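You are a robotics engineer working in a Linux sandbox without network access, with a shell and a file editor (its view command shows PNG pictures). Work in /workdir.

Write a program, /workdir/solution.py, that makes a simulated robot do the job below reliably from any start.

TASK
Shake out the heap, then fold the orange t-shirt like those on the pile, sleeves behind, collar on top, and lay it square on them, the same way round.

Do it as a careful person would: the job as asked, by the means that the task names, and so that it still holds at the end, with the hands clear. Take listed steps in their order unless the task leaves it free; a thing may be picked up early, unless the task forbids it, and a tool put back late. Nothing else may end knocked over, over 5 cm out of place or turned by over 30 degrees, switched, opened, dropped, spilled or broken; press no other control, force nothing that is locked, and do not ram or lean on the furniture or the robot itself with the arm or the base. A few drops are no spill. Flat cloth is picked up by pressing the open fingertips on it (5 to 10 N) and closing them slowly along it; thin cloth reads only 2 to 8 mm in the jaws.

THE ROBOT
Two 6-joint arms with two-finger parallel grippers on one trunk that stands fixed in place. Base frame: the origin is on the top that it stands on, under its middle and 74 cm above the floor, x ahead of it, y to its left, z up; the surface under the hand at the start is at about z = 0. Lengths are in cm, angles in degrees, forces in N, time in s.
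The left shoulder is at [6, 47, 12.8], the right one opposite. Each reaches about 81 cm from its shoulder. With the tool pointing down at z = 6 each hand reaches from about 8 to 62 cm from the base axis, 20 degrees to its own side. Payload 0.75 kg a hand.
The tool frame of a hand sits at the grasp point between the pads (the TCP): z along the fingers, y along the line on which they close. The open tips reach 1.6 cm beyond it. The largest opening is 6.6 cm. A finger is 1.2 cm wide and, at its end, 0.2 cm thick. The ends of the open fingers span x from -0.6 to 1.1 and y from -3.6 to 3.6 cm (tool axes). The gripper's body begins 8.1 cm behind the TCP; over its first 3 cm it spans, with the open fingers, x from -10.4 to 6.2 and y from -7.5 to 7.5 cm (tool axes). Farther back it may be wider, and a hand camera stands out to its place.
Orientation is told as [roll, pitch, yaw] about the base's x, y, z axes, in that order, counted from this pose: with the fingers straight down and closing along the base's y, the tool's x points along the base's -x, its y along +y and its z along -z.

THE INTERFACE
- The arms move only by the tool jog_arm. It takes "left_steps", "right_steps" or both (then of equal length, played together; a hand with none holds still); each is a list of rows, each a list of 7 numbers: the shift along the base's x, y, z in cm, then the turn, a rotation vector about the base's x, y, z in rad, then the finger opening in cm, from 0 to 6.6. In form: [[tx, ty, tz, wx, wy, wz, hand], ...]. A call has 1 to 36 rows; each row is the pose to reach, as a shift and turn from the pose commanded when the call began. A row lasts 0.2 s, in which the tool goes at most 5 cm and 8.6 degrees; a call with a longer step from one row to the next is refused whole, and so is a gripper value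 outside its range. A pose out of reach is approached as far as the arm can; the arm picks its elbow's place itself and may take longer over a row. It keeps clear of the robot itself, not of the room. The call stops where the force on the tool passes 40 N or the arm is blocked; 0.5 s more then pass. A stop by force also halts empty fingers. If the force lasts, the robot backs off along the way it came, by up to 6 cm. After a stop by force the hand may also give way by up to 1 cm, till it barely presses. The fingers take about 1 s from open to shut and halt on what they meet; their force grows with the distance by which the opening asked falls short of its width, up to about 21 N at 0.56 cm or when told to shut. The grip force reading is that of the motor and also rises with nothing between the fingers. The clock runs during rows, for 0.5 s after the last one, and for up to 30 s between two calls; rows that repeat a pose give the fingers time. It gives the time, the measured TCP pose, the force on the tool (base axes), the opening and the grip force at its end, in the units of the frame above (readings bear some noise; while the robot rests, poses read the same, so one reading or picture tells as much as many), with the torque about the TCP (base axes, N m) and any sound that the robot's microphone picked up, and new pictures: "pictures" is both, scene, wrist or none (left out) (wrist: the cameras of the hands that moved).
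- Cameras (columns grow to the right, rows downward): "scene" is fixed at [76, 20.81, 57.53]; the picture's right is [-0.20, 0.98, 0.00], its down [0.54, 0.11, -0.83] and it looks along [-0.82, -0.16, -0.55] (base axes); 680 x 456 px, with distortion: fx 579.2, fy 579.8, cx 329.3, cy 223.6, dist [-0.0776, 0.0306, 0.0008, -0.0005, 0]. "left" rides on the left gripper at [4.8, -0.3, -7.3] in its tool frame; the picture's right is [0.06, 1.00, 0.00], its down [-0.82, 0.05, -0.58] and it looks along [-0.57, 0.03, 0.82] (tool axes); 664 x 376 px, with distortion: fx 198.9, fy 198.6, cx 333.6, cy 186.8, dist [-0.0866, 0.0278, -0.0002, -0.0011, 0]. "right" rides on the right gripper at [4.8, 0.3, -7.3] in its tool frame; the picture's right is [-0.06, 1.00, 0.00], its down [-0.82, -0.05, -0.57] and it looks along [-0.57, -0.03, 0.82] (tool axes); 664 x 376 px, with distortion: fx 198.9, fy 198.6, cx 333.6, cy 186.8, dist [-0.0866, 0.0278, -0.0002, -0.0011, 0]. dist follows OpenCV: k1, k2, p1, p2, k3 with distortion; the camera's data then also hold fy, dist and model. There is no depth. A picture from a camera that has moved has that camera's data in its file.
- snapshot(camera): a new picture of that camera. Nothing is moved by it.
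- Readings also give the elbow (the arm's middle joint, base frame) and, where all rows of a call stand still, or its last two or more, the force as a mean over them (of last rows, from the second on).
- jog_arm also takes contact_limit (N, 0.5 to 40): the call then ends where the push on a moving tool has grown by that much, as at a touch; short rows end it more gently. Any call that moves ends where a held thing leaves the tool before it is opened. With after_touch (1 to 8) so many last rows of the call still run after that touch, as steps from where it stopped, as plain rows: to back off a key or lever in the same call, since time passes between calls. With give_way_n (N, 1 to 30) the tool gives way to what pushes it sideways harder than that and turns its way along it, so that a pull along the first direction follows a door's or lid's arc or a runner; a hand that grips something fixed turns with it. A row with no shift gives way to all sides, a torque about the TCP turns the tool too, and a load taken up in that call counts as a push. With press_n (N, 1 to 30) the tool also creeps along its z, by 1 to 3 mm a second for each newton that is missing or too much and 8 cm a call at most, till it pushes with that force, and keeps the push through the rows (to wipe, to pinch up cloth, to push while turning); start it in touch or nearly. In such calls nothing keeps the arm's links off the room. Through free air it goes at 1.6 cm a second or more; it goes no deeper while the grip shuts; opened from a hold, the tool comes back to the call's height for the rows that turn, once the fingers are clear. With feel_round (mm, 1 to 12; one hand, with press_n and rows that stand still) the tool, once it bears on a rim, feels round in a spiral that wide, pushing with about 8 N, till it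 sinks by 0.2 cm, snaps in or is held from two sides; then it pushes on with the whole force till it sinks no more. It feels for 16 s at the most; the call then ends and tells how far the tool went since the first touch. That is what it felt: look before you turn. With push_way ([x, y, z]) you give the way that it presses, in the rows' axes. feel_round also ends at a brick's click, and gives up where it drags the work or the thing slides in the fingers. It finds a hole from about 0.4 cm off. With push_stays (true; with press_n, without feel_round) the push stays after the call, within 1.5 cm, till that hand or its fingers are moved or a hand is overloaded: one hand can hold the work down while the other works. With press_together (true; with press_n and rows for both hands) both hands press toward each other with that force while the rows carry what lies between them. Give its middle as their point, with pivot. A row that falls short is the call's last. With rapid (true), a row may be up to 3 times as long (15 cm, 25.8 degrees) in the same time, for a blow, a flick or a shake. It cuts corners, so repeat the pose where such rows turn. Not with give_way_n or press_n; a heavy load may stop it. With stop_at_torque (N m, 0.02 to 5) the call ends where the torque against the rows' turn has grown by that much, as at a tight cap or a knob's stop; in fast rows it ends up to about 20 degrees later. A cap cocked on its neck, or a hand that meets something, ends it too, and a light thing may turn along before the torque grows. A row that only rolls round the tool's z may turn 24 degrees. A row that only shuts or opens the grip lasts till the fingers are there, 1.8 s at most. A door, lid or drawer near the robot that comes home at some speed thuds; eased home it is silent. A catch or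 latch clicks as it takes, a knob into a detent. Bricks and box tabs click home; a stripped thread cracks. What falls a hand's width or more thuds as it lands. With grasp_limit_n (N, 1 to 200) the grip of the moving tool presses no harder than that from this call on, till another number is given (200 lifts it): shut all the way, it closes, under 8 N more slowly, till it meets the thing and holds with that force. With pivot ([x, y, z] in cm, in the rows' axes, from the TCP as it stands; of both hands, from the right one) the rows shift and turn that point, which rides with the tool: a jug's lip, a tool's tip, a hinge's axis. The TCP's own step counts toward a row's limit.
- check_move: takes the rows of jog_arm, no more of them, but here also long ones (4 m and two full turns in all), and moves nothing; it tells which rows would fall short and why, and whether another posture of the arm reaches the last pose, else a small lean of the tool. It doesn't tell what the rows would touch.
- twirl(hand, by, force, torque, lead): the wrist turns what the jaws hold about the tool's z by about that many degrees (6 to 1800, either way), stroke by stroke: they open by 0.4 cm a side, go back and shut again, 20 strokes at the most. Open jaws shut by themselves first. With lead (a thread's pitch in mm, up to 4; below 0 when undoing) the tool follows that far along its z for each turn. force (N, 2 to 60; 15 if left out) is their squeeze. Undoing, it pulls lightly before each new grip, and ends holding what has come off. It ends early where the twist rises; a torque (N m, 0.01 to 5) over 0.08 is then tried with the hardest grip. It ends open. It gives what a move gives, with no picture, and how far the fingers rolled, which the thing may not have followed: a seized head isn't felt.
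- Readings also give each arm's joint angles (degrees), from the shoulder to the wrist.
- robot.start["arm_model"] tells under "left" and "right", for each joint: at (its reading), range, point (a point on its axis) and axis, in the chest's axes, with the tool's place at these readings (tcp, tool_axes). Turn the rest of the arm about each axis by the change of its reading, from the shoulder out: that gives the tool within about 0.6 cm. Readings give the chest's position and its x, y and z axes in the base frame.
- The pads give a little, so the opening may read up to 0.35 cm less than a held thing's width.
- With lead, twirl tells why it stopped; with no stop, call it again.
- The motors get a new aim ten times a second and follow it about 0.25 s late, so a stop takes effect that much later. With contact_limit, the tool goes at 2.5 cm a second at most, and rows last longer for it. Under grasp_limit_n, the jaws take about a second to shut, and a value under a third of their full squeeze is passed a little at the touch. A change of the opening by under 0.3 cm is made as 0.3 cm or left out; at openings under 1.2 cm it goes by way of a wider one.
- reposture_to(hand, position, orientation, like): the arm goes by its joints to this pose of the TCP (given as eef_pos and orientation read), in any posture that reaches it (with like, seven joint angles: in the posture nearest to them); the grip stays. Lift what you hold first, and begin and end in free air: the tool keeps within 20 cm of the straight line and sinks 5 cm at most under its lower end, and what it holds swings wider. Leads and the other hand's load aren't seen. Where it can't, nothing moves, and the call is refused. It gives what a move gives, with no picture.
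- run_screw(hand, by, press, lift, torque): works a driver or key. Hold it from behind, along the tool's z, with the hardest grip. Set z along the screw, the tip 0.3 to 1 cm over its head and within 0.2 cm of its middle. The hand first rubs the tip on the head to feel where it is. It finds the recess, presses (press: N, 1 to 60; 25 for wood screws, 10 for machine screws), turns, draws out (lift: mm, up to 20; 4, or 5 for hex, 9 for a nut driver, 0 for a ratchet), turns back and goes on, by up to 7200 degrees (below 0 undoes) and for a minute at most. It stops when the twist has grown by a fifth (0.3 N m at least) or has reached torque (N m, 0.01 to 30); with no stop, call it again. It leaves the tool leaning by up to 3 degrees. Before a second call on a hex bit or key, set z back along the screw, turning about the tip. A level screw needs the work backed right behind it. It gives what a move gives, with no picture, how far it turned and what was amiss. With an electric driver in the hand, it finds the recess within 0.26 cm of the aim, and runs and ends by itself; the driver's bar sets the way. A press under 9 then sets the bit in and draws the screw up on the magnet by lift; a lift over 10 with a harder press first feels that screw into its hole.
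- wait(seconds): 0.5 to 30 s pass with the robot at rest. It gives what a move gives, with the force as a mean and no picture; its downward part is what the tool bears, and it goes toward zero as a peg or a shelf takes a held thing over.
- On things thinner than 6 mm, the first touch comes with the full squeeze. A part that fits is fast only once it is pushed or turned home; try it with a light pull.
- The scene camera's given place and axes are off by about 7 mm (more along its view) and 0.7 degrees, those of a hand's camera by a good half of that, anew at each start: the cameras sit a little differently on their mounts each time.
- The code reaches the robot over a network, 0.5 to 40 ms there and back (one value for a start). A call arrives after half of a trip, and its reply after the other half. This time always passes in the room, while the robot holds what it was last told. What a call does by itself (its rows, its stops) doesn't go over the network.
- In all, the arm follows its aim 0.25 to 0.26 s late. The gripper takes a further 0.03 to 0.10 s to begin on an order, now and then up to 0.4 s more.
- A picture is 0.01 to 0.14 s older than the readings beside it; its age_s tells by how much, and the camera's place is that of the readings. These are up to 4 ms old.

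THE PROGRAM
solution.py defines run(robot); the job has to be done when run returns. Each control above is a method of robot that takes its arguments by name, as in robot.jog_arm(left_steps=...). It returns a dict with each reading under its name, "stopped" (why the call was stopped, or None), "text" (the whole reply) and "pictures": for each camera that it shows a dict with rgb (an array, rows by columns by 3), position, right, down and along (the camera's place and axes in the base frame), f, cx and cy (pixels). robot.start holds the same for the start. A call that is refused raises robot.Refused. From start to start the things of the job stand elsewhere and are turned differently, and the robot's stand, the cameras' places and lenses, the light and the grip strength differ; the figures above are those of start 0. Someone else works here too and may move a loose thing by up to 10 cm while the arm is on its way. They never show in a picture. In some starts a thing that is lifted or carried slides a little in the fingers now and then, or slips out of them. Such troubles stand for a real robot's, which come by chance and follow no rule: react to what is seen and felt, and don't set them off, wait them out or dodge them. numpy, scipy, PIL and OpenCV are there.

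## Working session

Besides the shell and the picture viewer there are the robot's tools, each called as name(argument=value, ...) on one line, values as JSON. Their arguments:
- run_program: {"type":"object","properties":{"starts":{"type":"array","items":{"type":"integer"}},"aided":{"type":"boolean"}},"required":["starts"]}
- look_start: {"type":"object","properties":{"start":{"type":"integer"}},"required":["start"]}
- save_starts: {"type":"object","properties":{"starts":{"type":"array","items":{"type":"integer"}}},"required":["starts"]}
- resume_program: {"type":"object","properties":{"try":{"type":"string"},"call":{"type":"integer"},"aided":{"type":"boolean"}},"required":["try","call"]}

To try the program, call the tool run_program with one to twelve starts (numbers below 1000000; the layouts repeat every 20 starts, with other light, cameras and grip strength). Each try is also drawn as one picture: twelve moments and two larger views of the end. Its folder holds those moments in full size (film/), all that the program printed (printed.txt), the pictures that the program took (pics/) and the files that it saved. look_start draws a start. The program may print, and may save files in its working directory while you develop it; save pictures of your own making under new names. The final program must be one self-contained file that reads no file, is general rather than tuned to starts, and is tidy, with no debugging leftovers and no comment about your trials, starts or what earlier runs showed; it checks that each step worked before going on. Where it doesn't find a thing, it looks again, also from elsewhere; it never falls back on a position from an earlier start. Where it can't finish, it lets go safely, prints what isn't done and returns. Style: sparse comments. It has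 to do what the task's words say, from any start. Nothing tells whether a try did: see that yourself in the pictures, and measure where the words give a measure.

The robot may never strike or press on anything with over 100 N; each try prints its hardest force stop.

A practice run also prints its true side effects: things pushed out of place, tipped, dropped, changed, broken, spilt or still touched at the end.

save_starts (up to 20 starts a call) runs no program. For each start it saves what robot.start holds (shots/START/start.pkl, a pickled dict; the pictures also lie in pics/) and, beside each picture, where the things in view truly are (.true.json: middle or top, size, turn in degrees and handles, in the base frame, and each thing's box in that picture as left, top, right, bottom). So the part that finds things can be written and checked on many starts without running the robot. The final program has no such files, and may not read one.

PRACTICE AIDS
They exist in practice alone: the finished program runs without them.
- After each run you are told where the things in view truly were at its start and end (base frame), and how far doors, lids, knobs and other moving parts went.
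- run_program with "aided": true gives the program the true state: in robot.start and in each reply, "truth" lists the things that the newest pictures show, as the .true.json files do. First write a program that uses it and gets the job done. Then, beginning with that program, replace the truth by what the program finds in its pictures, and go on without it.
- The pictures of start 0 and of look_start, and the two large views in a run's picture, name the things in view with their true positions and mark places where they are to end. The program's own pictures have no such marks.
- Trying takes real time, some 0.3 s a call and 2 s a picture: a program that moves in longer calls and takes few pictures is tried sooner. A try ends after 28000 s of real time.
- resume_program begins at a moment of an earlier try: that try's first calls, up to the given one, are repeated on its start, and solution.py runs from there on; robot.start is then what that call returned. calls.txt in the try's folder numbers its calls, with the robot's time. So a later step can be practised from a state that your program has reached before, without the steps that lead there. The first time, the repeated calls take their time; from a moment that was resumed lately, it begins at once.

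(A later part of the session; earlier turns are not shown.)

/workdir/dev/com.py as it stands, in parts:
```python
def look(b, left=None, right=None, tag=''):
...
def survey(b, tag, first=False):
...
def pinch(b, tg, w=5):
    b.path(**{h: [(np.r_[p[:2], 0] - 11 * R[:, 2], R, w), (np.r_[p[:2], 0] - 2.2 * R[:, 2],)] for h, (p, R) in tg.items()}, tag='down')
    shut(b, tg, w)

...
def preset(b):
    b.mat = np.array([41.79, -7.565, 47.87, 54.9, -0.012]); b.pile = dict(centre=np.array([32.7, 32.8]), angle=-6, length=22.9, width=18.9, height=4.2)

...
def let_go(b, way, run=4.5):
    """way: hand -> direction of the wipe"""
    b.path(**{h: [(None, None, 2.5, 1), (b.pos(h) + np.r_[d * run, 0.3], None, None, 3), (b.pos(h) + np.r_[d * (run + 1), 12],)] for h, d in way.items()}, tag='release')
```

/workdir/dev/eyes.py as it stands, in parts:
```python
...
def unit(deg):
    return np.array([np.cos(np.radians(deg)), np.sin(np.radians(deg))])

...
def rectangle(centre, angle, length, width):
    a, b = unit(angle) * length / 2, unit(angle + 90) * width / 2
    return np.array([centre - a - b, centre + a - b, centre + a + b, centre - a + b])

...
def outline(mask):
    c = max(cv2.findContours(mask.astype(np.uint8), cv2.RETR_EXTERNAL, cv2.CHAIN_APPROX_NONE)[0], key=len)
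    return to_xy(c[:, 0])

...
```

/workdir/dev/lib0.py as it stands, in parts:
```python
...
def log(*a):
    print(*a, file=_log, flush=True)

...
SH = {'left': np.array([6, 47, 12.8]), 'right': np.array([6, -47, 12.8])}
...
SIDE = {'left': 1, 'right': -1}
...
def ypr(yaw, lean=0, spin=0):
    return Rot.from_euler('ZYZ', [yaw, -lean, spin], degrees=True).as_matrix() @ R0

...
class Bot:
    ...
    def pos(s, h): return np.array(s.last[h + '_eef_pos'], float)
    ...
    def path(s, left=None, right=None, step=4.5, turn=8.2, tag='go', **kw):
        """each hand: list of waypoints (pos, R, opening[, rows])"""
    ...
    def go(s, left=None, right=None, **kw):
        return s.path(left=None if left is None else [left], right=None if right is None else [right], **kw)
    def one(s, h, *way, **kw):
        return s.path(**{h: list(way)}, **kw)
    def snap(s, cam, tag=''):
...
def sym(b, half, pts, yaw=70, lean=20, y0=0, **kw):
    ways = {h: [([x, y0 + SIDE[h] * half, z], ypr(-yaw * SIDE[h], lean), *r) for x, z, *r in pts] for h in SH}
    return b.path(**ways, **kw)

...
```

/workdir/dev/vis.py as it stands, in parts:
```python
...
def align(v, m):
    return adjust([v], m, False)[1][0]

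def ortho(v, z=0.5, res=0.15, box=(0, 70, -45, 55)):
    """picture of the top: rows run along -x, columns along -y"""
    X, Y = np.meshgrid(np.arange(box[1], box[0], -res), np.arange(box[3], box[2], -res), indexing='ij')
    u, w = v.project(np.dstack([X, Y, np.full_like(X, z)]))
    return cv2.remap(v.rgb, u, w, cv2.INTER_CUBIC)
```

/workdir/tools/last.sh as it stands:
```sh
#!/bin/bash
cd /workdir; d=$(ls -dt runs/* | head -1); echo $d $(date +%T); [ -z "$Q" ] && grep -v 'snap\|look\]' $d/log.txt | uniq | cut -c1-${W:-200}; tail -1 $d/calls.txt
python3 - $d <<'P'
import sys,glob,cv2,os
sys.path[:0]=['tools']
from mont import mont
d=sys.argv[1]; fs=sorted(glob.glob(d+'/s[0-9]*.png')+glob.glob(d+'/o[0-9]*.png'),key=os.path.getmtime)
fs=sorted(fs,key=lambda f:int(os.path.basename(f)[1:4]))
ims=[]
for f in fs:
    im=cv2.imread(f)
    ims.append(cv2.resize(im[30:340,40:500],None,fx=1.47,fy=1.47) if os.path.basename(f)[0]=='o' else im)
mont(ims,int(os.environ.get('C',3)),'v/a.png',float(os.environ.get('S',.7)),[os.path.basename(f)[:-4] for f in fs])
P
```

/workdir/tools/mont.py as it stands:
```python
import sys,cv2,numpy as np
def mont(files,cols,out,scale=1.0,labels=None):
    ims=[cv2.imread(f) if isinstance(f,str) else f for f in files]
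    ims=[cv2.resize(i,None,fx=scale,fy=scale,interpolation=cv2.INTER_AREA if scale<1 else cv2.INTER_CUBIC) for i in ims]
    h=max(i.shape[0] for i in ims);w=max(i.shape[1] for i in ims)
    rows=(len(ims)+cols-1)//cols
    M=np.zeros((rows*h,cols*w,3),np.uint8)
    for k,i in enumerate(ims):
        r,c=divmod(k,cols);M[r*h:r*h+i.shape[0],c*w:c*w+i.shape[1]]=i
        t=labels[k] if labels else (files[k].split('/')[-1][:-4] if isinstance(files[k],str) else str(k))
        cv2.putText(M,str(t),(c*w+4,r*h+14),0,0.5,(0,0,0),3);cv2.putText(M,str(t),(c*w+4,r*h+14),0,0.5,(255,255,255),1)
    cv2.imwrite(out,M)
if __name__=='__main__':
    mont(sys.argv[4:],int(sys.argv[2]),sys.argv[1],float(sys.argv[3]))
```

View /workdir/v/a.png

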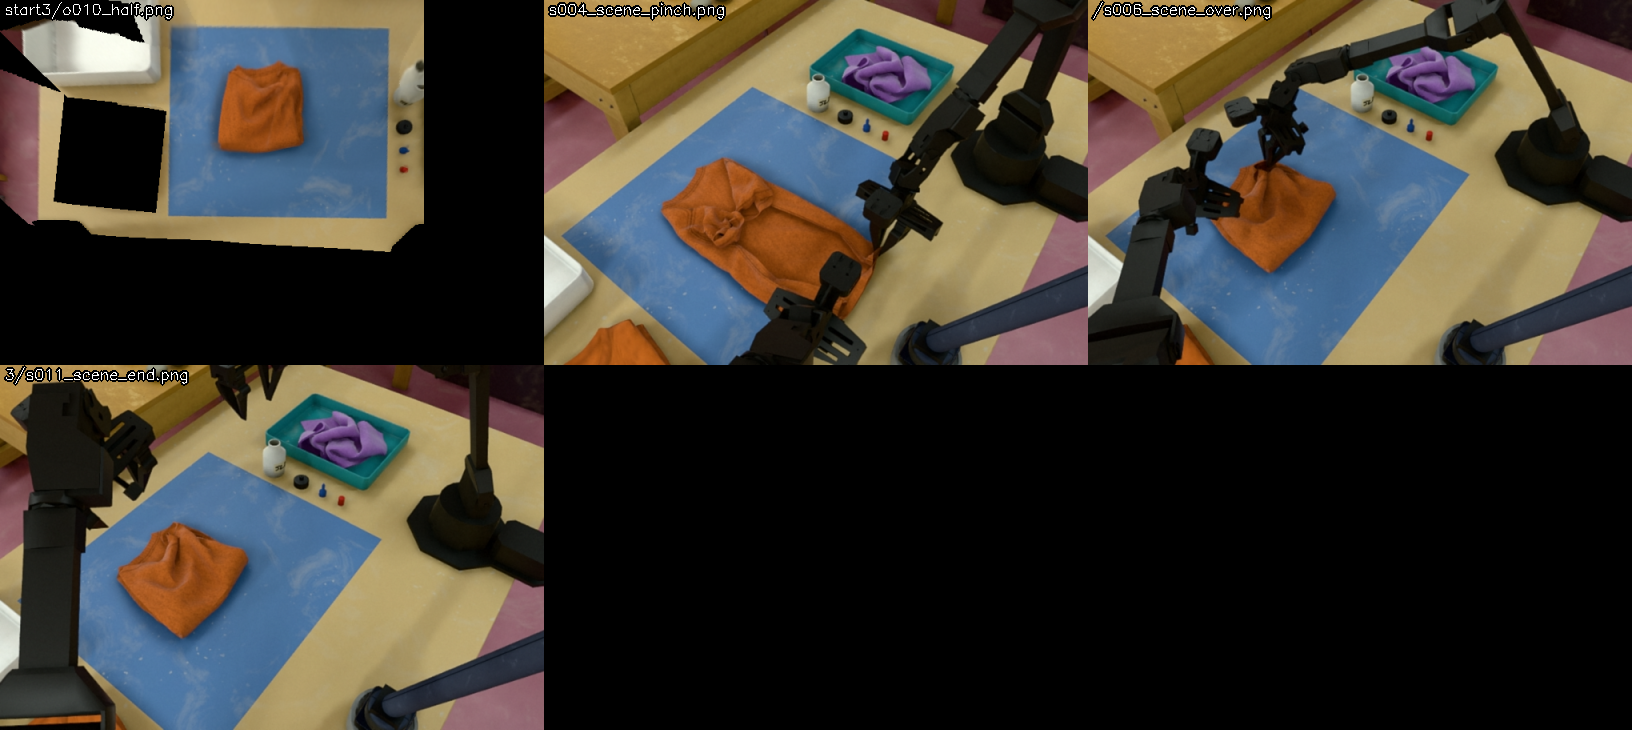

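```bash
cd /workdir && python3 - <<'P'
import json,glob
for s in range(20):
    T={}
    for f in glob.glob(f'shots/{s}/pics/*.true.json'):
        for t in json.load(open(f))['things']:
            T[(t['name'],round(t['centre'][2]))]=t
    p=[t for k,t in T.items() if 'folded' in k[0]]
    bk=[t for k,t in T.items() if 'basket' in k[0]]
    p=max(p,key=lambda t:t['centre'][2]) if p else None
    print(s,p and (p['centre'],p['yaw']+90),[(t['centre'],t['yaw'],t['size']) for t in bk])
P
cat > dev/e10.py <<'P'
def press_move(b, h, p, R0_, q, R1, force=3, w=6.6, step=1.5):
    p = np.array(p, float); q = np.array(q, float)
    b.one(h, (np.r_[b.pos(h)[:2], max(b.pos(h)[2], 12)], None, w), (np.r_[p, 12], R0_, w), (np.r_[p, 4.0],), tag='down')
    b.one(h, (None, None, w, 4), (b.pos(h) + np.r_[q - p, 0], R1), step=step, turn=7, press_n=force, tag='slide')
    b.one(h, (b.pos(h) + [0, 0, 10],), tag='up')

def run(robot):
    b = Bot(robot); preset(b)
    b.go(left=([25, 30, 30], ypr(0), 6.6), right=([36, -8, 20], ypr(0), 6.6))
    c = np.array([43.5, -3.8])
    press_move(b, 'right', c, ypr(45, 0, 0), c + [-8, 0], ypr(45, 0, 0))
    b.snap('scene', 'slid')
    c = c + [-8, 0]
    press_move(b, 'right', c, ypr(10), c, ypr(100))
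    b.snap('scene', 'twist')
    m, t = survey(b, 'twisted')
P
cat dev/lib0.py dev/vis.py dev/eyes.py dev/com.py dev/e10.py > solution.py
```

```text
0 ([34.8, 32.9, 3.1], 5.0) []
1 ([29.5, 39.7, 3.1], -14.0) []
2 ([35.4, 35.0, 3.1], -20.0) [([64.1, 34.2, 3.0], -88.0, [27.0, 22.0, 6.0])]
3 ([32.7, 32.8, 3.1], -6.0) [([61.6, 35.9, 3.0], -87.0, [27.0, 22.0, 6.0])]
4 ([29.6, 30.7, 3.1], 3.0) [([58.7, 41.5, 3.0], -89.0, [27.0, 22.0, 6.0])]
5 ([32.6, 45.7, 3.1], 11.0) [([61.8, 43.5, 3.0], -91.0, [27.0, 22.0, 6.0])]
6 ([31.6, 38.4, 3.1], 5.0) []
7 ([26.7, 33.8, 3.1], 17.0) [([59.6, 34.0, 3.0], -94.0, [27.0, 22.0, 6.0])]
8 ([32.2, 26.0, 3.1], 19.0) []
9 ([25.5, 26.5, 3.1], 12.0) [([54.0, 32.7, 3.0], -95.0, [27.0, 22.0, 6.0])]
10 ([34.6, 35.4, 3.1], 7.0) []
11 ([30.9, 35.6, 3.1], 5.0) []
12 ([31.8, 26.6, 3.1], 22.0) []
13 ([32.5, 44.8, 3.1], -17.0) []
14 ([30.5, 36.8, 3.1], 2.0) [([62.5, 35.2, 3.0], -98.0, [27.0, 22.0, 6.0])]
15 ([35.2, 30.2, 3.1], -2.0) []
16 ([31.9, 29.7, 3.1], 15.0) []
17 ([31.5, 34.9, 3.1], 22.0) []
18 ([34.8, 28.5, 3.1], 11.0) []
19 ([33.4, 38.6, 3.1], 0.0) [([63.0, 36.2, 3.0], -82.0, [27.0, 22.0, 6.0])]
```

resume_program(try="020_start3", call=174, aided=true)

```text
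start 3: the program ran to its end; ended at 330 s after 11 calls; force stops 0; side effects: none; picture: runs/022_start3/film.png
truly, at the start (base frame, cm): orange t-shirt middle [28.8, -0.8, 3.2], its own corners (two of the hem, then the upper outer ends) [[29.7, 2.5, 0.1], [31.0, -3.3, 0.2], [30.9, -12.8, 0.1], [23.6, 3.8, 0.1]], the middle of its top edge [29.8, -2.5, 5.5], 19% lying open; folded orange t-shirt middle [32.7, 32.8, 3.1], turned -96.0 degrees; folded orange t-shirt middle [32.5, 31.4, 1.0], turned -99.0 degrees; nozzle cap middle [30.2, -38.8, 1.0], turned -90.0 degrees; trailer nozzle middle [35.0, -38.8, 1.7], turned -90.0 degrees; trailer lid middle [40.8, -38.8, 1.3], turned -90.0 degrees; slip trailer bottle middle [48.5, -38.8, 4.2], turned -90.0 degrees; shirt basket middle [61.6, 35.9, 3.0], turned -87.0 degrees
truly, at the end (base frame, cm): orange t-shirt middle [36.7, -3.5, 1.4], its own corners (two of the hem, then the upper outer ends) [[47.7, -6.3, 1.0], [44.8, 4.8, 1.7], [33.8, -0.4, 0.7], [35.7, -7.5, 1.6]], the middle of its top edge [48.3, -1.6, 0.2], 29% lying open; slip trailer bottle middle [48.5, -38.8, 4.2], turned -90.0 degrees; trailer lid middle [40.8, -38.8, 1.3], turned -90.0 degrees; trailer nozzle middle [35.0, -38.8, 1.7], turned -90.0 degrees; nozzle cap middle [30.2, -38.8, 1.0], turned -90.0 degrees; folded orange t-shirt middle [32.7, 32.8, 3.1], turned -96.0 degrees; folded orange t-shirt middle [32.5, 31.4, 1.0], turned -99.0 degrees; purple towel middle [40.4, -55.8, 2.4], its own corners [[32.3, -57.5, 0.7], [42.9, -48.2, 0.8], [54.0, -58.1, 0.7], [34.3, -66.0, 1.0]], 30% lying open; teal tray middle [42.0, -56.5, 2.0], turned 0.0 degrees
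```

```bash
cd /workdir && S=.8 tools/last.sh
```

```text
runs/022_start3 11:54:19
#1 [go] t=312.3 real=3  l [25.14, 29.86, 30.18] [-0.5, -0.1, -0.1] F[3.3, -3.0, 2.1] w 6.56/0.0 | r [35.86, -8.11, 19.78] [-0.5, 0.6, 0.1] F[-4.5, -6.3, -2.4] w 6.6/0.0
#2 [down] t=314.6 real=7  r [43.4, -3.62, 3.8] [1.0, 0.4, 44.9] F[3.3, 4.7, 1.2] w 6.6/0.0
#3 [slide] t=317.2 real=21  r [36.31, -3.96, 2.38] [-0.1, -0.7, 44.1] F[7.2, 6.8, 5.5] w 6.58/0.1
#4 [up] t=318.3 real=26  r [35.59, -3.68, 10.88] [-0.5, 1.0, 45.0] F[0.9, 1.8, -2.6] w 6.6/0.0
   TRUTH {'centre': [36.7, -3.7, 1.4], 'top_z': 4.5, 'own_corners': [[47.4, -7.6, 1.3], [45.7, 3.5, 1.7], [34.1, -0.3, 0.7], [35.3, -7.6, 1.5]], 'lies_open': 0.29, 'neck': [48.5, -2.8, 0.2]}
#6 [down] t=320.4 real=31  r [35.42, -3.65, 6.2] [0.0, -2.0, 9.9] F[0.7, 0.9, 2.4] w 6.6/0.1
#7 [slide] t=324.4 real=51  r [35.28, -3.72, 2.12] [1.0, 0.1, 99.5] F[-0.1, -1.7, 3.8] w 6.6/0.1
#8 [up] t=325.5 real=56  r [35.28, -3.64, 10.11] [2.2, 1.4, 100.2] F[0.9, 0.5, -2.8] w 6.6/0.0
   TRUTH {'centre': [36.7, -3.5, 1.4], 'top_z': 4.7, 'own_corners': [[47.7, -6.3, 1.0], [44.8, 4.8, 1.7], [33.8, -0.4, 0.7], [35.7, -7.5, 1.6]], 'lies_open': 0.29, 'neck': [48.3, -1.6, 0.2]}
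SURVEY twisted area 405.0400000000001 {'top_z': 4.7, 'own_corners': [[47.7, -6.3, 1.0], [44.8, 4.8, 1.7], [33.8, -0.4, 0.7], [35.7, -7.5, 1.6]], 'lies_open': 0.29, 'neck': [48.3, -1.6, 0.2]}
185 330.3 s jog_arm
```

View /workdir/v/a.png

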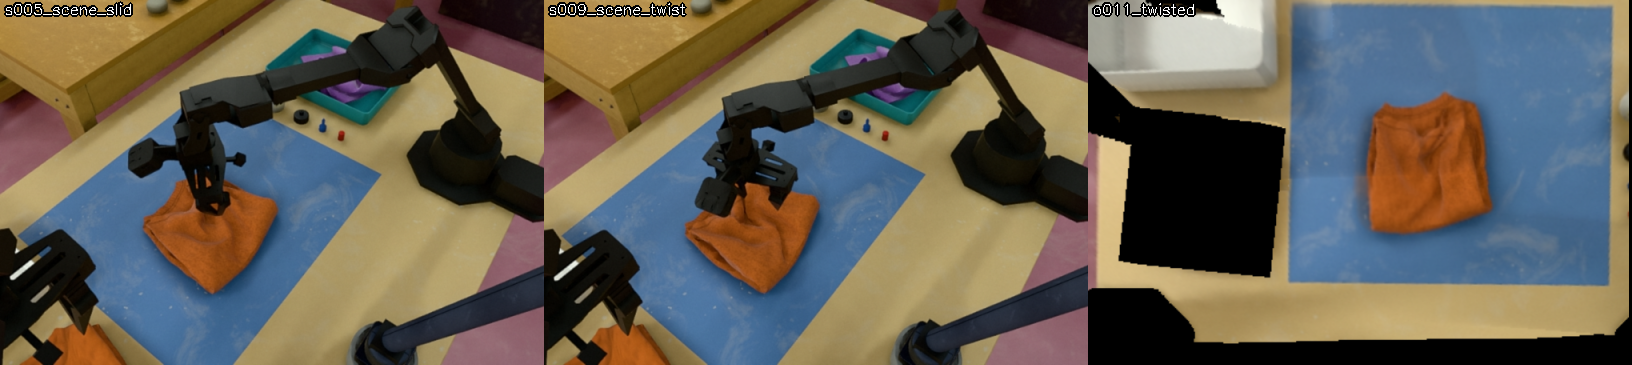

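```bash
cd /workdir
python3 - <<'P'
import pickle,numpy as np,cv2
exec(open('dev/vis.py').read());exec(open('dev/eyes.py').read())
d=pickle.load(open('runs/022_start3/o011_twisted.pkl','rb'))
o=outline(d['mask'])
for a in (45,135,225,315): print(a,o[np.argmax(o@unit(a))])
print(cv2.minAreaRect(o.astype(np.float32)))
P
cat > dev/e11.py <<'P'
def pile_look(b, tag):
    c = b.pile['centre']
    vs = look(b, left=([c[0] + 4, c[1], 30], ypr(0), 6.6), tag=tag)
    align(vs[0], b.mat)
    im = ortho(vs[0], 5.5, 0.08, (c[0] - 19, c[0] + 19, c[1] - 27, c[1] + 27))[..., ::-1].copy()
    r = rectangle(c, b.pile['angle'], 22.9, 18.9)
    cv2.polylines(im, [np.round(np.c_[c[1] + 27 - r[:, 1], c[0] + 19 - r[:, 0]] / .08).astype(np.int32)], True, (0, 255, 0))
    cv2.imwrite('s%03d_pile_%s.png' % (b.calls, tag), im)

def run(robot):
    b = Bot(robot); preset(b)
    h = 'left'
    q = np.array([36.5, 4.3]); R = ypr(0)
    b.path(left=[(np.r_[q, 18], R, 4)], right=[([30, -25, 30], ypr(0))])
    pinch(b, {h: (np.r_[q, 1.5], R)}, 4)
    b.snap('scene', 'pinch')
    b.one(h, ([35.5, 8, 4], None, 0), ([33, 17, 8],), step=3)
    b.snap('scene', 'up')
    b.one(h, ([32, 26, 9],), step=3)
    b.snap('scene', 'on')
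    b.one(h, ([33, 34, 9],), ([33.5, 41, 7],), step=3)
    b.snap('scene', 'laid')
    let_go(b, {h: unit(84)}, 2)
    pile_look(b, 'end')
    b.snap('scene', 'end')
P
cat dev/lib0.py dev/vis.py dev/eyes.py dev/com.py dev/e11.py > solution.py
```

```text
45 [48.2  3.4]
135 [27.2  5.4]
225 [ 30.6 -14.4]
315 [ 48.  -11.6]
((38.25287628173828, -3.352330207824707), (22.727062225341797, 20.58102798461914), 6.009005546569824)
```

resume_program(try="022_start3", call=185, aided=true)

```text
start 3: the program ran to its end; ended at 346 s after 13 calls; force stops 0; side effects: none; picture: runs/023_start3/film.png
truly, at the start (base frame, cm): orange t-shirt middle [28.8, -0.8, 3.2], its own corners (two of the hem, then the upper outer ends) [[29.7, 2.5, 0.1], [31.0, -3.3, 0.2], [30.9, -12.8, 0.1], [23.6, 3.8, 0.1]], the middle of its top edge [29.8, -2.5, 5.5], 19% lying open; folded orange t-shirt middle [32.7, 32.8, 3.1], turned -96.0 degrees; folded orange t-shirt middle [32.5, 31.4, 1.0], turned -99.0 degrees; nozzle cap middle [30.2, -38.8, 1.0], turned -90.0 degrees; trailer nozzle middle [35.0, -38.8, 1.7], turned -90.0 degrees; trailer lid middle [40.8, -38.8, 1.3], turned -90.0 degrees; slip trailer bottle middle [48.5, -38.8, 4.2], turned -90.0 degrees; shirt basket middle [61.6, 35.9, 3.0], turned -87.0 degrees
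truly, at the end (base frame, cm): orange t-shirt middle [32.3, 27.1, 4.7], its own corners (two of the hem, then the upper outer ends) [[39.0, 19.0, 3.3], [36.9, 38.3, 4.3], [32.8, 26.8, 7.3], [28.8, 22.5, 4.5]], the middle of its top edge [38.7, 16.4, 0.2], 30% lying open; folded orange t-shirt middle [32.6, 34.7, 3.1], turned -98.0 degrees; folded orange t-shirt middle [32.4, 32.1, 1.0], turned -99.0 degrees; nozzle cap middle [30.2, -38.8, 1.0], turned -90.0 degrees; trailer nozzle middle [35.0, -38.8, 1.7], turned -90.0 degrees; trailer lid middle [40.8, -38.8, 1.3], turned -90.0 degrees; slip trailer bottle middle [48.5, -38.8, 4.2], turned -90.0 degrees; shirt basket middle [61.6, 35.9, 3.0], turned -87.0 degrees; purple towel middle [40.4, -55.8, 2.4], its own corners [[32.3, -57.5, 0.7], [42.9, -48.2, 0.8], [54.0, -58.1, 0.7], [34.3, -66.0, 1.0]], 30% lying open; teal tray middle [42.0, -56.5, 2.0], turned 0.0 degrees
```

```bash
cd /workdir && S=.8 tools/last.sh
```

```text
runs/023_start3 12:00:11
#1 [go] t=331.8 real=3  l [36.48, 4.31, 17.79] [-0.1, -0.2, -0.4] F[-2.3, 3.8, -1.4] w 4.77/0.0 | r [30.36, -24.66, 29.98] [0.1, 0.4, 0.4] F[5.3, 4.8, 4.5] w 6.6/0.0
#2 [down] t=333.6 real=12  l [36.55, 4.22, 2.51] [-0.2, -0.2, 0.1] F[-1.1, 1.0, 2.4] w 3.87/0.3
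#3 [pinch] t=337.4 real=51  l [36.52, 3.86, 2.26] [-0.9, -0.6, -0.1] F[3.0, -4.1, 8.7] w 1.96/3.7
   TRUTH {'centre': [36.7, -3.4, 1.2], 'top_z': 4.2, 'own_corners': [[47.7, -6.3, 1.0], [43.8, 5.8, 1.7], [33.9, -0.1, 0.5], [35.7, -7.5, 1.6]], 'lies_open': 0.29, 'neck': [48.2, -1.5, 0.2]}
#5 [go] t=339.3 real=69  l [32.88, 17.41, 7.06] [0.4, 0.5, -0.2] F[5.4, -5.3, -1.2] w 0.68/9.8
   TRUTH {'centre': [34.6, 7.0, 1.9], 'top_z': 7.7, 'own_corners': [[45.2, -0.2, 0.7], [36.4, 19.5, 0.8], [33.1, 9.6, 0.7], [33.2, 1.8, 1.6]], 'lies_open': 0.32, 'neck': [46.9, 4.2, 0.2]}
#7 [go] t=340.4 real=82  l [32.28, 25.53, 9.39] [-0.2, 0.2, -0.2] F[4.6, -3.8, -0.5] w 0.68/10.3
   TRUTH {'centre': [33.8, 13.7, 2.5], 'top_z': 10.0, 'own_corners': [[42.6, 4.2, 0.4], [36.1, 22.5, 3.2], [33.7, 15.3, 0.9], [31.6, 9.1, 1.6]], 'lies_open': 0.31, 'neck': [45.0, 5.8, 0.2]}
#9 [go] t=342.2 real=107  l [33.19, 41.17, 7.3] [-0.7, 0.7, -0.2] F[5.6, -2.1, -0.3] w 0.68/10.0
   TRUTH {'centre': [32.3, 26.7, 4.7], 'top_z': 9.2, 'own_corners': [[37.8, 18.5, 2.3], [36.9, 36.0, 4.3], [32.8, 26.6, 7.2], [28.8, 22.4, 4.7]], 'lies_open': 0.28, 'neck': [38.7, 16.3, 0.2]}
#11 [release] t=344.5 real=126  l [33.32, 44.17, 18.71] [-0.8, 0.9, -0.3] F[-0.4, 0.2, -3.1] w 2.49/0.1
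   TRUTH {'centre': [32.3, 27.1, 4.7], 'top_z': 9.4, 'own_corners': [[39.0, 19.0, 3.3], [36.9, 38.3, 4.3], [32.8, 26.8, 7.3], [28.8, 22.5, 4.5]], 'lies_open': 0.3, 'neck': [38.7, 16.4, 0.2]}
198 345.9 s snapshot
```

View /workdir/v/a.png

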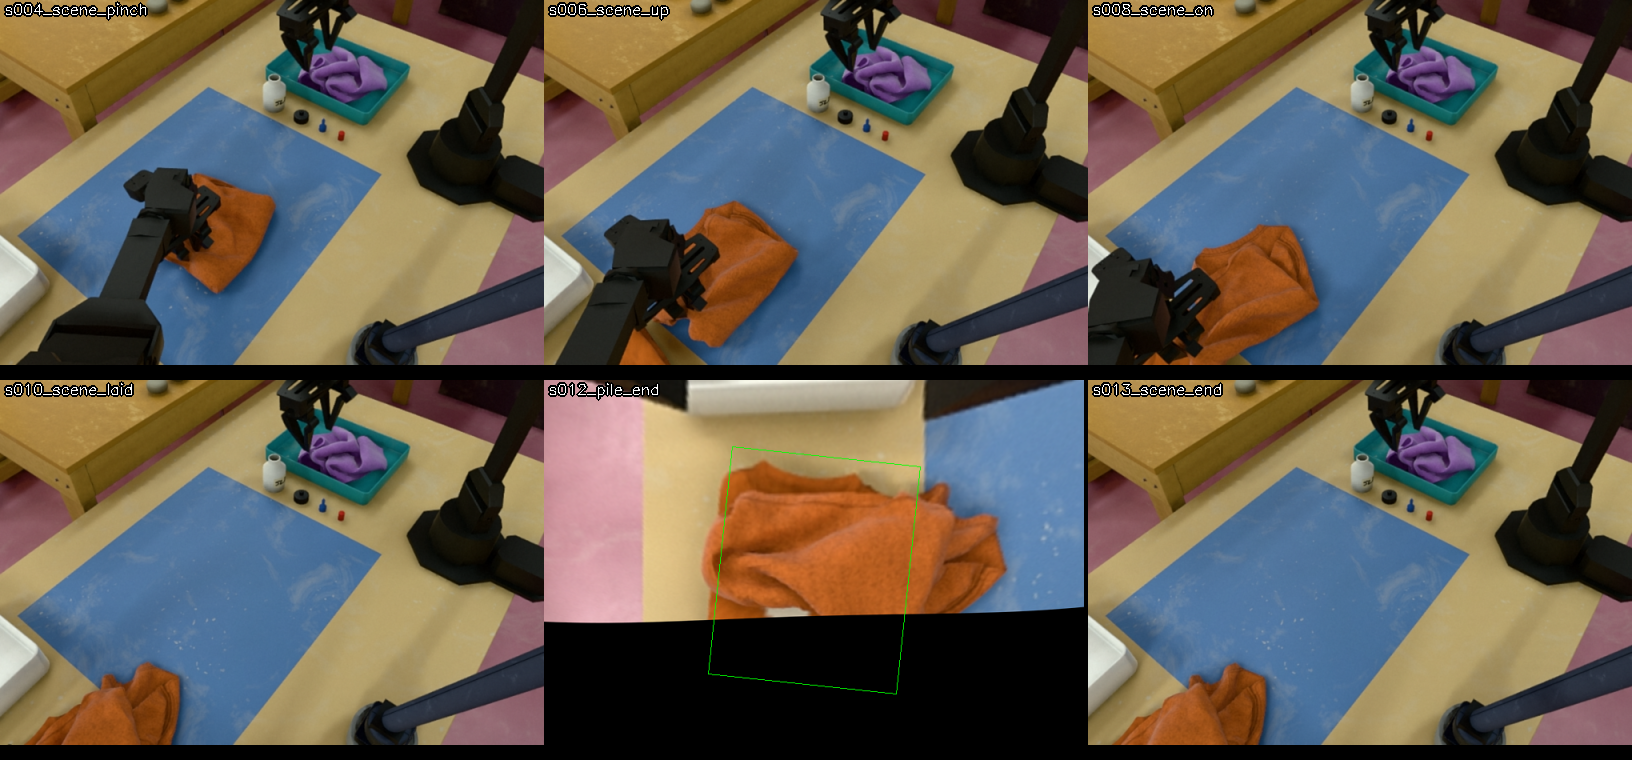

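```bash
cd /workdir
cat > dev/e12.py <<'P'
def run(robot):
    b = Bot(robot); preset(b)
    P = {'left': np.array([28.6, 3.3]), 'right': np.array([31.0, -12.0])}
    R = {h: ypr(-90 * SIDE[h] + 8, 28) for h in SH}
    b.path(**{h: [(np.r_[P[h] + [0, 4 * SIDE[h]], 16], R[h], 4)] for h in SH})
    pinch(b, {h: (np.r_[P[h], 1.0], R[h]) for h in SH}, 4)
    b.snap('scene', 'pinch')
    p = {h: b.pos(h) for h in SH}; mid = (p['left'] + p['right']) / 2; half = np.linalg.norm(p['left'] - p['right']) / 2 + 0.5
    y0 = mid[1]
    b.path(**{h: [(p[h] + [1, 0, 5], None, 0)] for h in SH}, step=3)
    sym(b, half, [(34, 16), (38, 27), (28, 27), (28, 27, None, 3)], 90, 28, y0, step=3)
    b.snap('scene', 'hang')
    sym(b, half, [(28, 22), (36, 16), (43, 9), (47, 4)], 90, 28, y0, step=3)
    b.snap('scene', 'laid')
    b.path(**{h: [(None, None, 3.5, 2), (b.pos(h) + [0, 2 * SIDE[h], 1.5], None, None, 2), (b.pos(h) + [0, 6 * SIDE[h], 12],)] for h in SH}, tag='release')
    m, t = survey(b, 'flipped')
    b.snap('scene', 'end')
P
cat dev/lib0.py dev/vis.py dev/eyes.py dev/com.py dev/e12.py > solution.py
```

```text
(no output)
```

resume_program(try="022_start3", call=185, aided=true)

```text
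start 3: the program ran to its end; ended at 361 s after 13 calls; force stops 0; side effects: none; picture: runs/024_start3/film.png
truly, at the start (base frame, cm): orange t-shirt middle [28.8, -0.8, 3.2], its own corners (two of the hem, then the upper outer ends) [[29.7, 2.5, 0.1], [31.0, -3.3, 0.2], [30.9, -12.8, 0.1], [23.6, 3.8, 0.1]], the middle of its top edge [29.8, -2.5, 5.5], 19% lying open; folded orange t-shirt middle [32.7, 32.8, 3.1], turned -96.0 degrees; folded orange t-shirt middle [32.5, 31.4, 1.0], turned -99.0 degrees; nozzle cap middle [30.2, -38.8, 1.0], turned -90.0 degrees; trailer nozzle middle [35.0, -38.8, 1.7], turned -90.0 degrees; trailer lid middle [40.8, -38.8, 1.3], turned -90.0 degrees; slip trailer bottle middle [48.5, -38.8, 4.2], turned -90.0 degrees; shirt basket middle [61.6, 35.9, 3.0], turned -87.0 degrees
truly, at the end (base frame, cm): orange t-shirt middle [44.1, -4.6, 2.1], its own corners (two of the hem, then the upper outer ends) [[38.1, -11.6, 0.5], [42.7, 5.6, 0.9], [42.6, -1.7, 3.2], [46.5, -8.0, 0.5]], the middle of its top edge [31.4, -5.4, 0.2], 28% lying open; slip trailer bottle middle [48.5, -38.8, 4.2], turned -90.0 degrees; trailer lid middle [40.8, -38.8, 1.3], turned -90.0 degrees; trailer nozzle middle [35.0, -38.8, 1.7], turned -90.0 degrees; nozzle cap middle [30.2, -38.8, 1.0], turned -90.0 degrees; folded orange t-shirt middle [32.7, 32.8, 3.1], turned -96.0 degrees; folded orange t-shirt middle [32.5, 31.4, 1.0], turned -99.0 degrees; purple towel middle [40.4, -55.8, 2.4], its own corners [[32.3, -57.5, 0.7], [42.9, -48.2, 0.8], [54.0, -58.1, 0.7], [34.3, -66.0, 1.0]], 30% lying open
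```

```bash
cd /workdir && S=.8 tools/last.sh
```

```text
runs/024_start3 12:06:29
#1 [go] t=334.0 real=5  l [28.66, 7.25, 15.25] [-1.4, -26.9, -82.1] F[4.2, -5.1, -0.1] w 4.18/0.0 | r [31.16, -16.01, 16.34] [1.0, -28.5, 98.2] F[1.0, 0.5, 2.9] w 3.92/0.0
#2 [down] t=335.3 real=10  l [28.11, 5.18, 2.64] [0.2, -28.6, -82.4] F[-2.6, 3.5, 1.6] w 4.18/0.0 | r [31.31, -13.3, 2.36] [-0.3, -28.2, 98.3] F[-1.1, -2.3, 7.6] w 3.89/0.0
#3 [pinch] t=340.2 real=50  l [28.8, 4.1, 2.01] [0.7, -29.5, -82.1] F[-2.6, 4.5, 6.9] w 1.39/4.1 | r [31.67, -13.07, 2.34] [-0.7, -28.4, 98.0] F[-0.2, -1.3, 8.1] w 0.99/4.4
   TRUTH {'centre': [36.2, -3.9, 1.3], 'top_z': 4.3, 'own_corners': [[47.1, -7.1, 1.0], [43.9, 4.9, 1.7], [33.5, -0.8, 0.9], [35.1, -7.7, 1.7]], 'lies_open': 0.28, 'neck': [47.8, -2.0, 0.2]}
#5 [go] t=341.7 real=66  l [29.15, 4.2, 4.93] [-0.5, -27.6, -81.9] F[-0.8, 0.8, -4.9] w 0.66/12.5 | r [31.91, -13.25, 5.46] [1.5, -27.0, 97.5] F[-0.2, 0.3, -4.4] w 0.7/8.9
#6 [go] t=345.4 real=102  l [28.58, 4.04, 27.58] [-0.1, -28.6, -89.9] F[5.1, -7.6, 4.0] w 0.64/12.3 | r [28.6, -13.22, 27.56] [-0.7, -28.0, 90.4] F[5.0, 4.6, 1.7] w 0.7/7.8
   TRUTH {'centre': [29.6, -5.2, 19.4], 'top_z': 29.1, 'own_corners': [[32.6, -10.7, 10.3], [33.9, 3.4, 12.5], [28.4, -2.1, 20.3], [29.7, -8.4, 21.2]], 'lies_open': 0.12, 'neck': [29.0, -5.6, 6.4]}
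#8 [go] t=348.5 real=139  l [46.37, 5.26, 4.56] [-0.1, -28.7, -90.0] F[-5.7, 4.5, 1.5] w 0.64/12.2 | r [46.2, -13.82, 4.52] [0.1, -28.4, 90.1] F[-5.4, -2.8, 2.2] w 0.7/8.5
   TRUTH {'centre': [43.6, -4.8, 2.0], 'top_z': 6.1, 'own_corners': [[38.1, -11.6, 0.5], [42.6, 5.7, 0.9], [42.9, -1.6, 3.2], [46.5, -8.0, 0.4]], 'lies_open': 0.26, 'neck': [31.5, -5.4, 0.2]}
#10 [release] t=355.9 real=200  l [46.64, 11.15, 15.07] [-1.0, -28.3, -89.7] F[0.4, -1.4, -3.6] w 3.54/0.0 | r [46.79, -19.92, 15.14] [1.2, -28.2, 89.5] F[1.4, 0.6, -3.4] w 3.52/0.1
      > left hand out of reach, approached as far as the arm can: row 12 (row 12: joint 5 at its end (1 is at the shoulder); short by 2.4 cm and 7.0 degrees)
SURVEY flipped area 417.8400000000001 {'top_z': 6.6, 'own_corners': [[38.1, -11.6, 0.5], [42.7, 5.6, 0.9], [42.6, -1.7, 3.2], [46.5, -8.0, 0.5]], 'lies_open': 0.28, 'neck': [31.4, -5.4, 0.2]}
   TRUTH {'centre': [44.1, -4.6, 2.1], 'top_z': 6.6, 'own_corners': [[38.1, -11.6, 0.5], [42.7, 5.6, 0.9], [42.6, -1.7, 3.2], [46.5, -8.0, 0.5]], 'lies_open': 0.28, 'neck': [31.4, -5.4, 0.2]}
198 360.6 s snapshot
```

View /workdir/v/a.png

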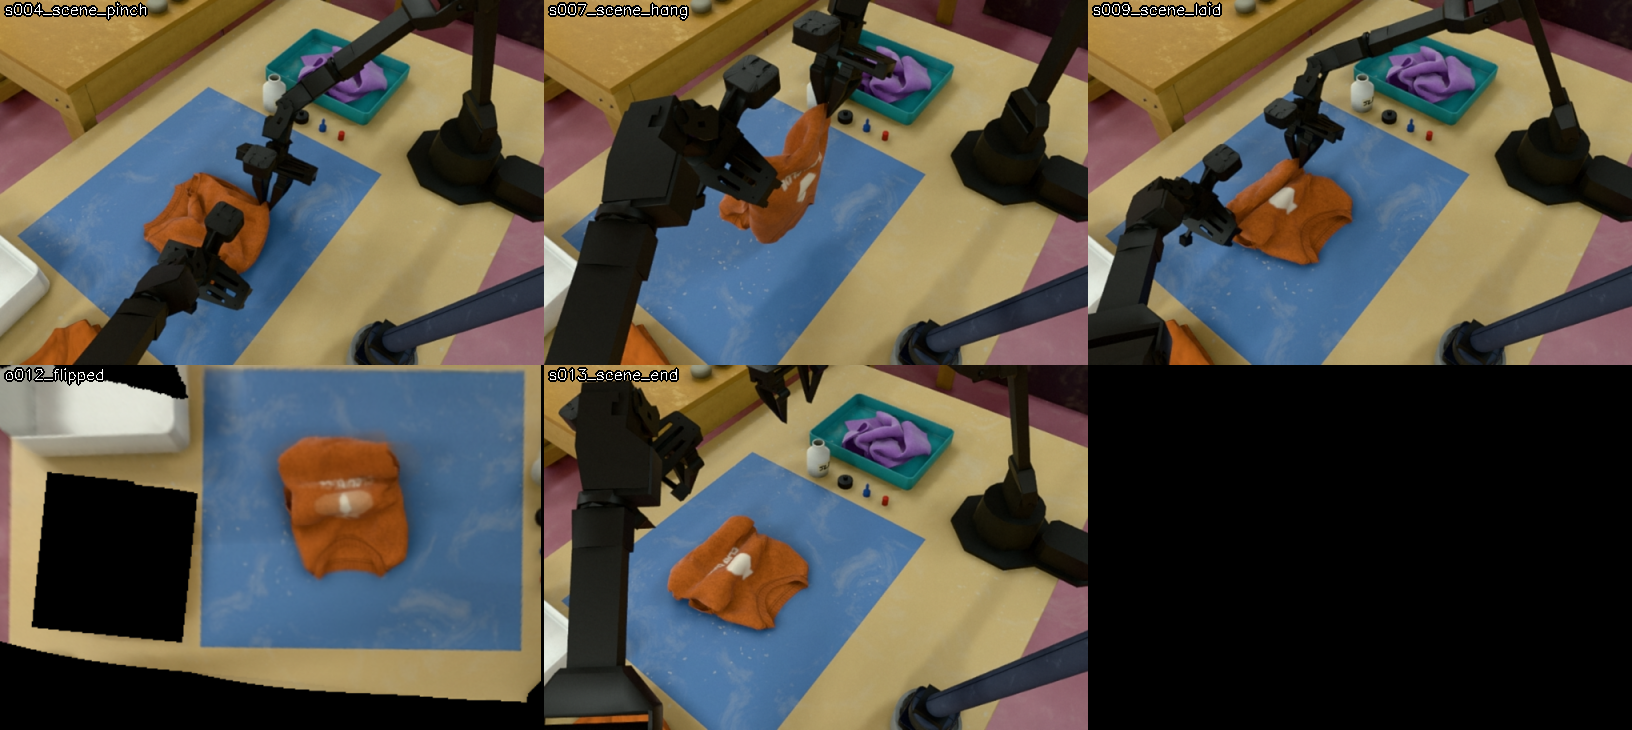

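```bash
cd /workdir && cat > dev/e12.py <<'P'
def pile_truth(b):
    b.snap('scene', 'pile')
    log('PILE', [(t['centre'], t['yaw'] + 90, t['tilt']) for t in b.tr if 'folded' in t['name']])

def run(robot):
    b = Bot(robot); preset(b)
    P = {'left': np.array([28.2, 3.3]), 'right': np.array([30.6, -12.0])}
    R = {h: ypr(-90 * SIDE[h] + 8, 28) for h in SH}
    b.path(**{h: [(np.r_[P[h] + [0, 4 * SIDE[h]], 16], R[h], 4)] for h in SH})
    pinch(b, {h: (np.r_[P[h], 1.0], R[h]) for h in SH}, 4)
    p = {h: b.pos(h) for h in SH}; mid = (p['left'] + p['right']) / 2; half = np.linalg.norm(p['left'] - p['right']) / 2 + 0.3
    y0 = mid[1]
    b.path(**{h: [(p[h] + [1, 0, 5], None, 0)] for h in SH}, step=3)
    sym(b, half, [(34, 16), (36, 27), (22, 27), (22, 27, None, 2)], 90, 28, y0, step=3)
    b.snap('scene', 'hang')
    sym(b, half, [(24, 21), (33, 16), (43, 9), (49, 4.5), (50, 3.5)], 90, 28, y0, step=3)
    b.snap('scene', 'laid')
    b.path(**{h: [(None, None, 3.5, 1), (b.pos(h) + [0, 2 * SIDE[h], 1.5], None, None, 2), (b.pos(h) + [0, 6 * SIDE[h], 12],)] for h in SH}, tag='release')
    m, t = survey(b, 'flipped')
    b.snap('scene', 'end')
    c = np.array([32.6, 32.1]); n = unit(83)
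    R = ypr(-97, 10)
    b.path(left=[(np.r_[c + n * 14, 20], R, 6.6), (np.r_[c + n * 13, 2.2],)], right=[([30, -25, 30], ypr(0))])
    b.one('left', (np.r_[c - n * 0, 2.2],), step=1.5)
    b.snap('scene', 'push')
    b.one('left', (np.r_[c + n * 2, 2.5],), (np.r_[c + n * 8, 25],))
    pile_truth(b)
P
cat dev/lib0.py dev/vis.py dev/eyes.py dev/com.py dev/e12.py > solution.py
```

```text
(no output)
```

resume_program(try="022_start3", call=185, aided=true)

```text
start 3: the program ran to its end; ended at 368 s after 17 calls; force stops 0; side effects: club pile was pushed out of place; picture: runs/025_start3/film.png
truly, at the start (base frame, cm): orange t-shirt middle [28.8, -0.8, 3.2], its own corners (two of the hem, then the upper outer ends) [[29.7, 2.5, 0.1], [31.0, -3.3, 0.2], [30.9, -12.8, 0.1], [23.6, 3.8, 0.1]], the middle of its top edge [29.8, -2.5, 5.5], 19% lying open; folded orange t-shirt middle [32.7, 32.8, 3.1], turned -96.0 degrees; folded orange t-shirt middle [32.5, 31.4, 1.0], turned -99.0 degrees; nozzle cap middle [30.2, -38.8, 1.0], turned -90.0 degrees; trailer nozzle middle [35.0, -38.8, 1.7], turned -90.0 degrees; trailer lid middle [40.8, -38.8, 1.3], turned -90.0 degrees; slip trailer bottle middle [48.5, -38.8, 4.2], turned -90.0 degrees; shirt basket middle [61.6, 35.9, 3.0], turned -87.0 degrees
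truly, at the end (base frame, cm): orange t-shirt middle [43.5, -4.9, 1.6], its own corners (two of the hem, then the upper outer ends) [[36.8, -14.8, 0.8], [40.2, 6.0, 0.3], [43.1, -1.9, 1.5], [42.3, -9.3, 0.9]], the middle of its top edge [30.5, -4.9, 0.2], 31% lying open; folded orange t-shirt middle [30.7, 22.6, 3.1], turned -104.0 degrees; folded orange t-shirt middle [31.0, 22.7, 1.0], turned -103.0 degrees; nozzle cap middle [30.2, -38.8, 1.0], turned -90.0 degrees; trailer nozzle middle [35.0, -38.8, 1.7], turned -90.0 degrees; trailer lid middle [40.8, -38.8, 1.3], turned -90.0 degrees; slip trailer bottle middle [48.5, -38.8, 4.2], turned -90.0 degrees; shirt basket middle [61.6, 35.9, 3.0], turned -87.0 degrees; purple towel middle [40.4, -55.8, 2.4], its own corners [[32.3, -57.5, 0.7], [42.9, -48.2, 0.8], [54.0, -58.1, 0.7], [34.3, -66.0, 1.0]], 30% lying open; teal tray middle [42.0, -56.5, 2.0], turned 0.0 degrees
```

```bash
cd /workdir && S=.8 tools/last.sh
```

```text
runs/025_start3 12:11:32
#1 [go] t=334.0 real=5  l [28.27, 7.25, 15.22] [-1.4, -26.9, -82.1] F[4.5, -5.6, -0.4] w 4.18/0.0 | r [30.86, -16.02, 16.35] [1.1, -28.4, 98.0] F[0.7, 0.5, 3.0] w 3.92/0.0
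#2 [down] t=335.3 real=11  l [27.73, 5.22, 2.68] [-0.1, -28.3, -82.3] F[-2.7, 3.6, 1.5] w 4.18/0.0 | r [30.79, -13.32, 2.33] [-0.1, -27.9, 98.4] F[-1.8, -3.1, 7.9] w 3.89/0.0
#3 [pinch] t=339.8 real=52  l [28.28, 4.16, 2.01] [0.7, -29.5, -82.3] F[-1.9, 3.9, 7.2] w 0.97/4.3 | r [31.24, -13.04, 2.29] [-0.6, -28.6, 97.9] F[1.1, -0.5, 8.3] w 1.36/4.6
#4 [go] t=341.4 real=62  l [28.71, 4.2, 4.94] [-0.3, -27.4, -82.3] F[-0.5, 0.1, -4.1] w 0.75/10.5 | r [31.51, -13.19, 5.66] [1.4, -27.2, 97.8] F[0.7, 1.2, -3.6] w 0.59/8.5
#5 [go] t=345.2 real=79  l [22.57, 4.01, 27.74] [0.1, -28.7, -89.9] F[3.6, -7.2, 3.7] w 0.75/10.2 | r [22.47, -13.09, 27.5] [-1.3, -27.8, 90.6] F[3.9, 4.6, 1.7] w 0.59/6.0
   TRUTH {'centre': [24.0, -4.9, 18.5], 'top_z': 29.0, 'own_corners': [[26.9, -12.2, 9.2], [29.2, 5.3, 12.9], [22.5, -1.8, 19.1], [24.6, -8.1, 18.8]], 'lies_open': 0.13, 'neck': [25.1, -4.2, 5.7]}
#7 [go] t=348.9 real=99  l [49.4, 5.04, 3.9] [-0.1, -28.9, -89.6] F[-8.1, 4.5, 0.8] w 0.75/10.8 | r [49.41, -13.64, 3.69] [0.5, -28.8, 89.8] F[-7.3, -3.7, 2.1] w 0.59/6.7
   TRUTH {'centre': [43.4, -4.9, 1.6], 'top_z': 4.9, 'own_corners': [[37.0, -14.8, 0.8], [40.4, 6.0, 0.3], [43.2, -1.9, 1.5], [42.4, -9.3, 1.0]], 'lies_open': 0.29, 'neck': [30.7, -5.0, 0.2]}
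#9 [release] t=355.5 real=140  l [49.79, 10.93, 14.17] [-1.6, -28.2, -89.1] F[1.2, -0.7, -4.2] w 3.54/0.0 | r [49.57, -19.59, 14.4] [2.1, -28.3, 88.6] F[0.2, 0.5, -4.0] w 3.52/0.0
      > left hand out of reach, approached as far as the arm can: row 12 (row 12: joint 5 at its end (1 is at the shoulder); short by 2.8 cm and 7.0 degrees)
SURVEY flipped area 470.8400000000001 {'top_z': 5.1, 'own_corners': [[36.8, -14.8, 0.8], [40.2, 6.0, 0.3], [43.1, -1.9, 1.5], [42.3, -9.3, 0.9]], 'lies_open': 0.31, 'neck': [30.5, -4.9, 0.2]}
   TRUTH {'centre': [43.5, -4.9, 1.6], 'top_z': 5.1, 'own_corners': [[36.8, -14.8, 0.8], [40.2, 6.0, 0.3], [43.1, -1.9, 1.5], [42.3, -9.3, 0.9]], 'lies_open': 0.31, 'neck': [30.5, -4.9, 0.2]}
#13 [go] t=363.9 real=158  l [34.29, 45.06, 2.94] [-1.2, -10.1, -97.2] F[0.7, -0.4, 2.4] w 6.38/0.1 | r [30.27, -24.99, 29.8] [-0.3, 0.6, 0.1] F[4.7, 3.7, 4.1] w 6.6/0.1
#14 [go] t=366.2 real=163  l [32.61, 32.96, 2.21] [-1.2, -9.7, -97.3] F[-2.5, 8.5, 11.2] w 6.4/0.3
   TRUTH {'centre': [43.5, -4.9, 1.6], 'top_z': 5.1, 'own_corners': [[36.8, -14.8, 0.8], [40.2, 6.0, 0.3], [43.1, -1.9, 1.5], [42.3, -9.3, 0.9]], 'lies_open': 0.31, 'neck': [30.5, -4.9, 0.2]}
#16 [go] t=368.2 real=169  l [33.46, 38.97, 23.9] [-2.6, -10.2, -96.8] F[-0.4, -0.7, -2.8] w 6.38/0.1
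   TRUTH {'centre': [43.5, -4.9, 1.6], 'top_z': 5.1, 'own_corners': [[36.8, -14.8, 0.8], [40.2, 6.0, 0.3], [43.1, -1.9, 1.5], [42.3, -9.3, 0.9]], 'lies_open': 0.31, 'neck': [30.5, -4.9, 0.2]}
PILE [([30.7, 22.6, 3.1], -14.0, 0), ([31.0, 22.7, 1.0], -13.0, 0)]
202 368.2 s snapshot
```

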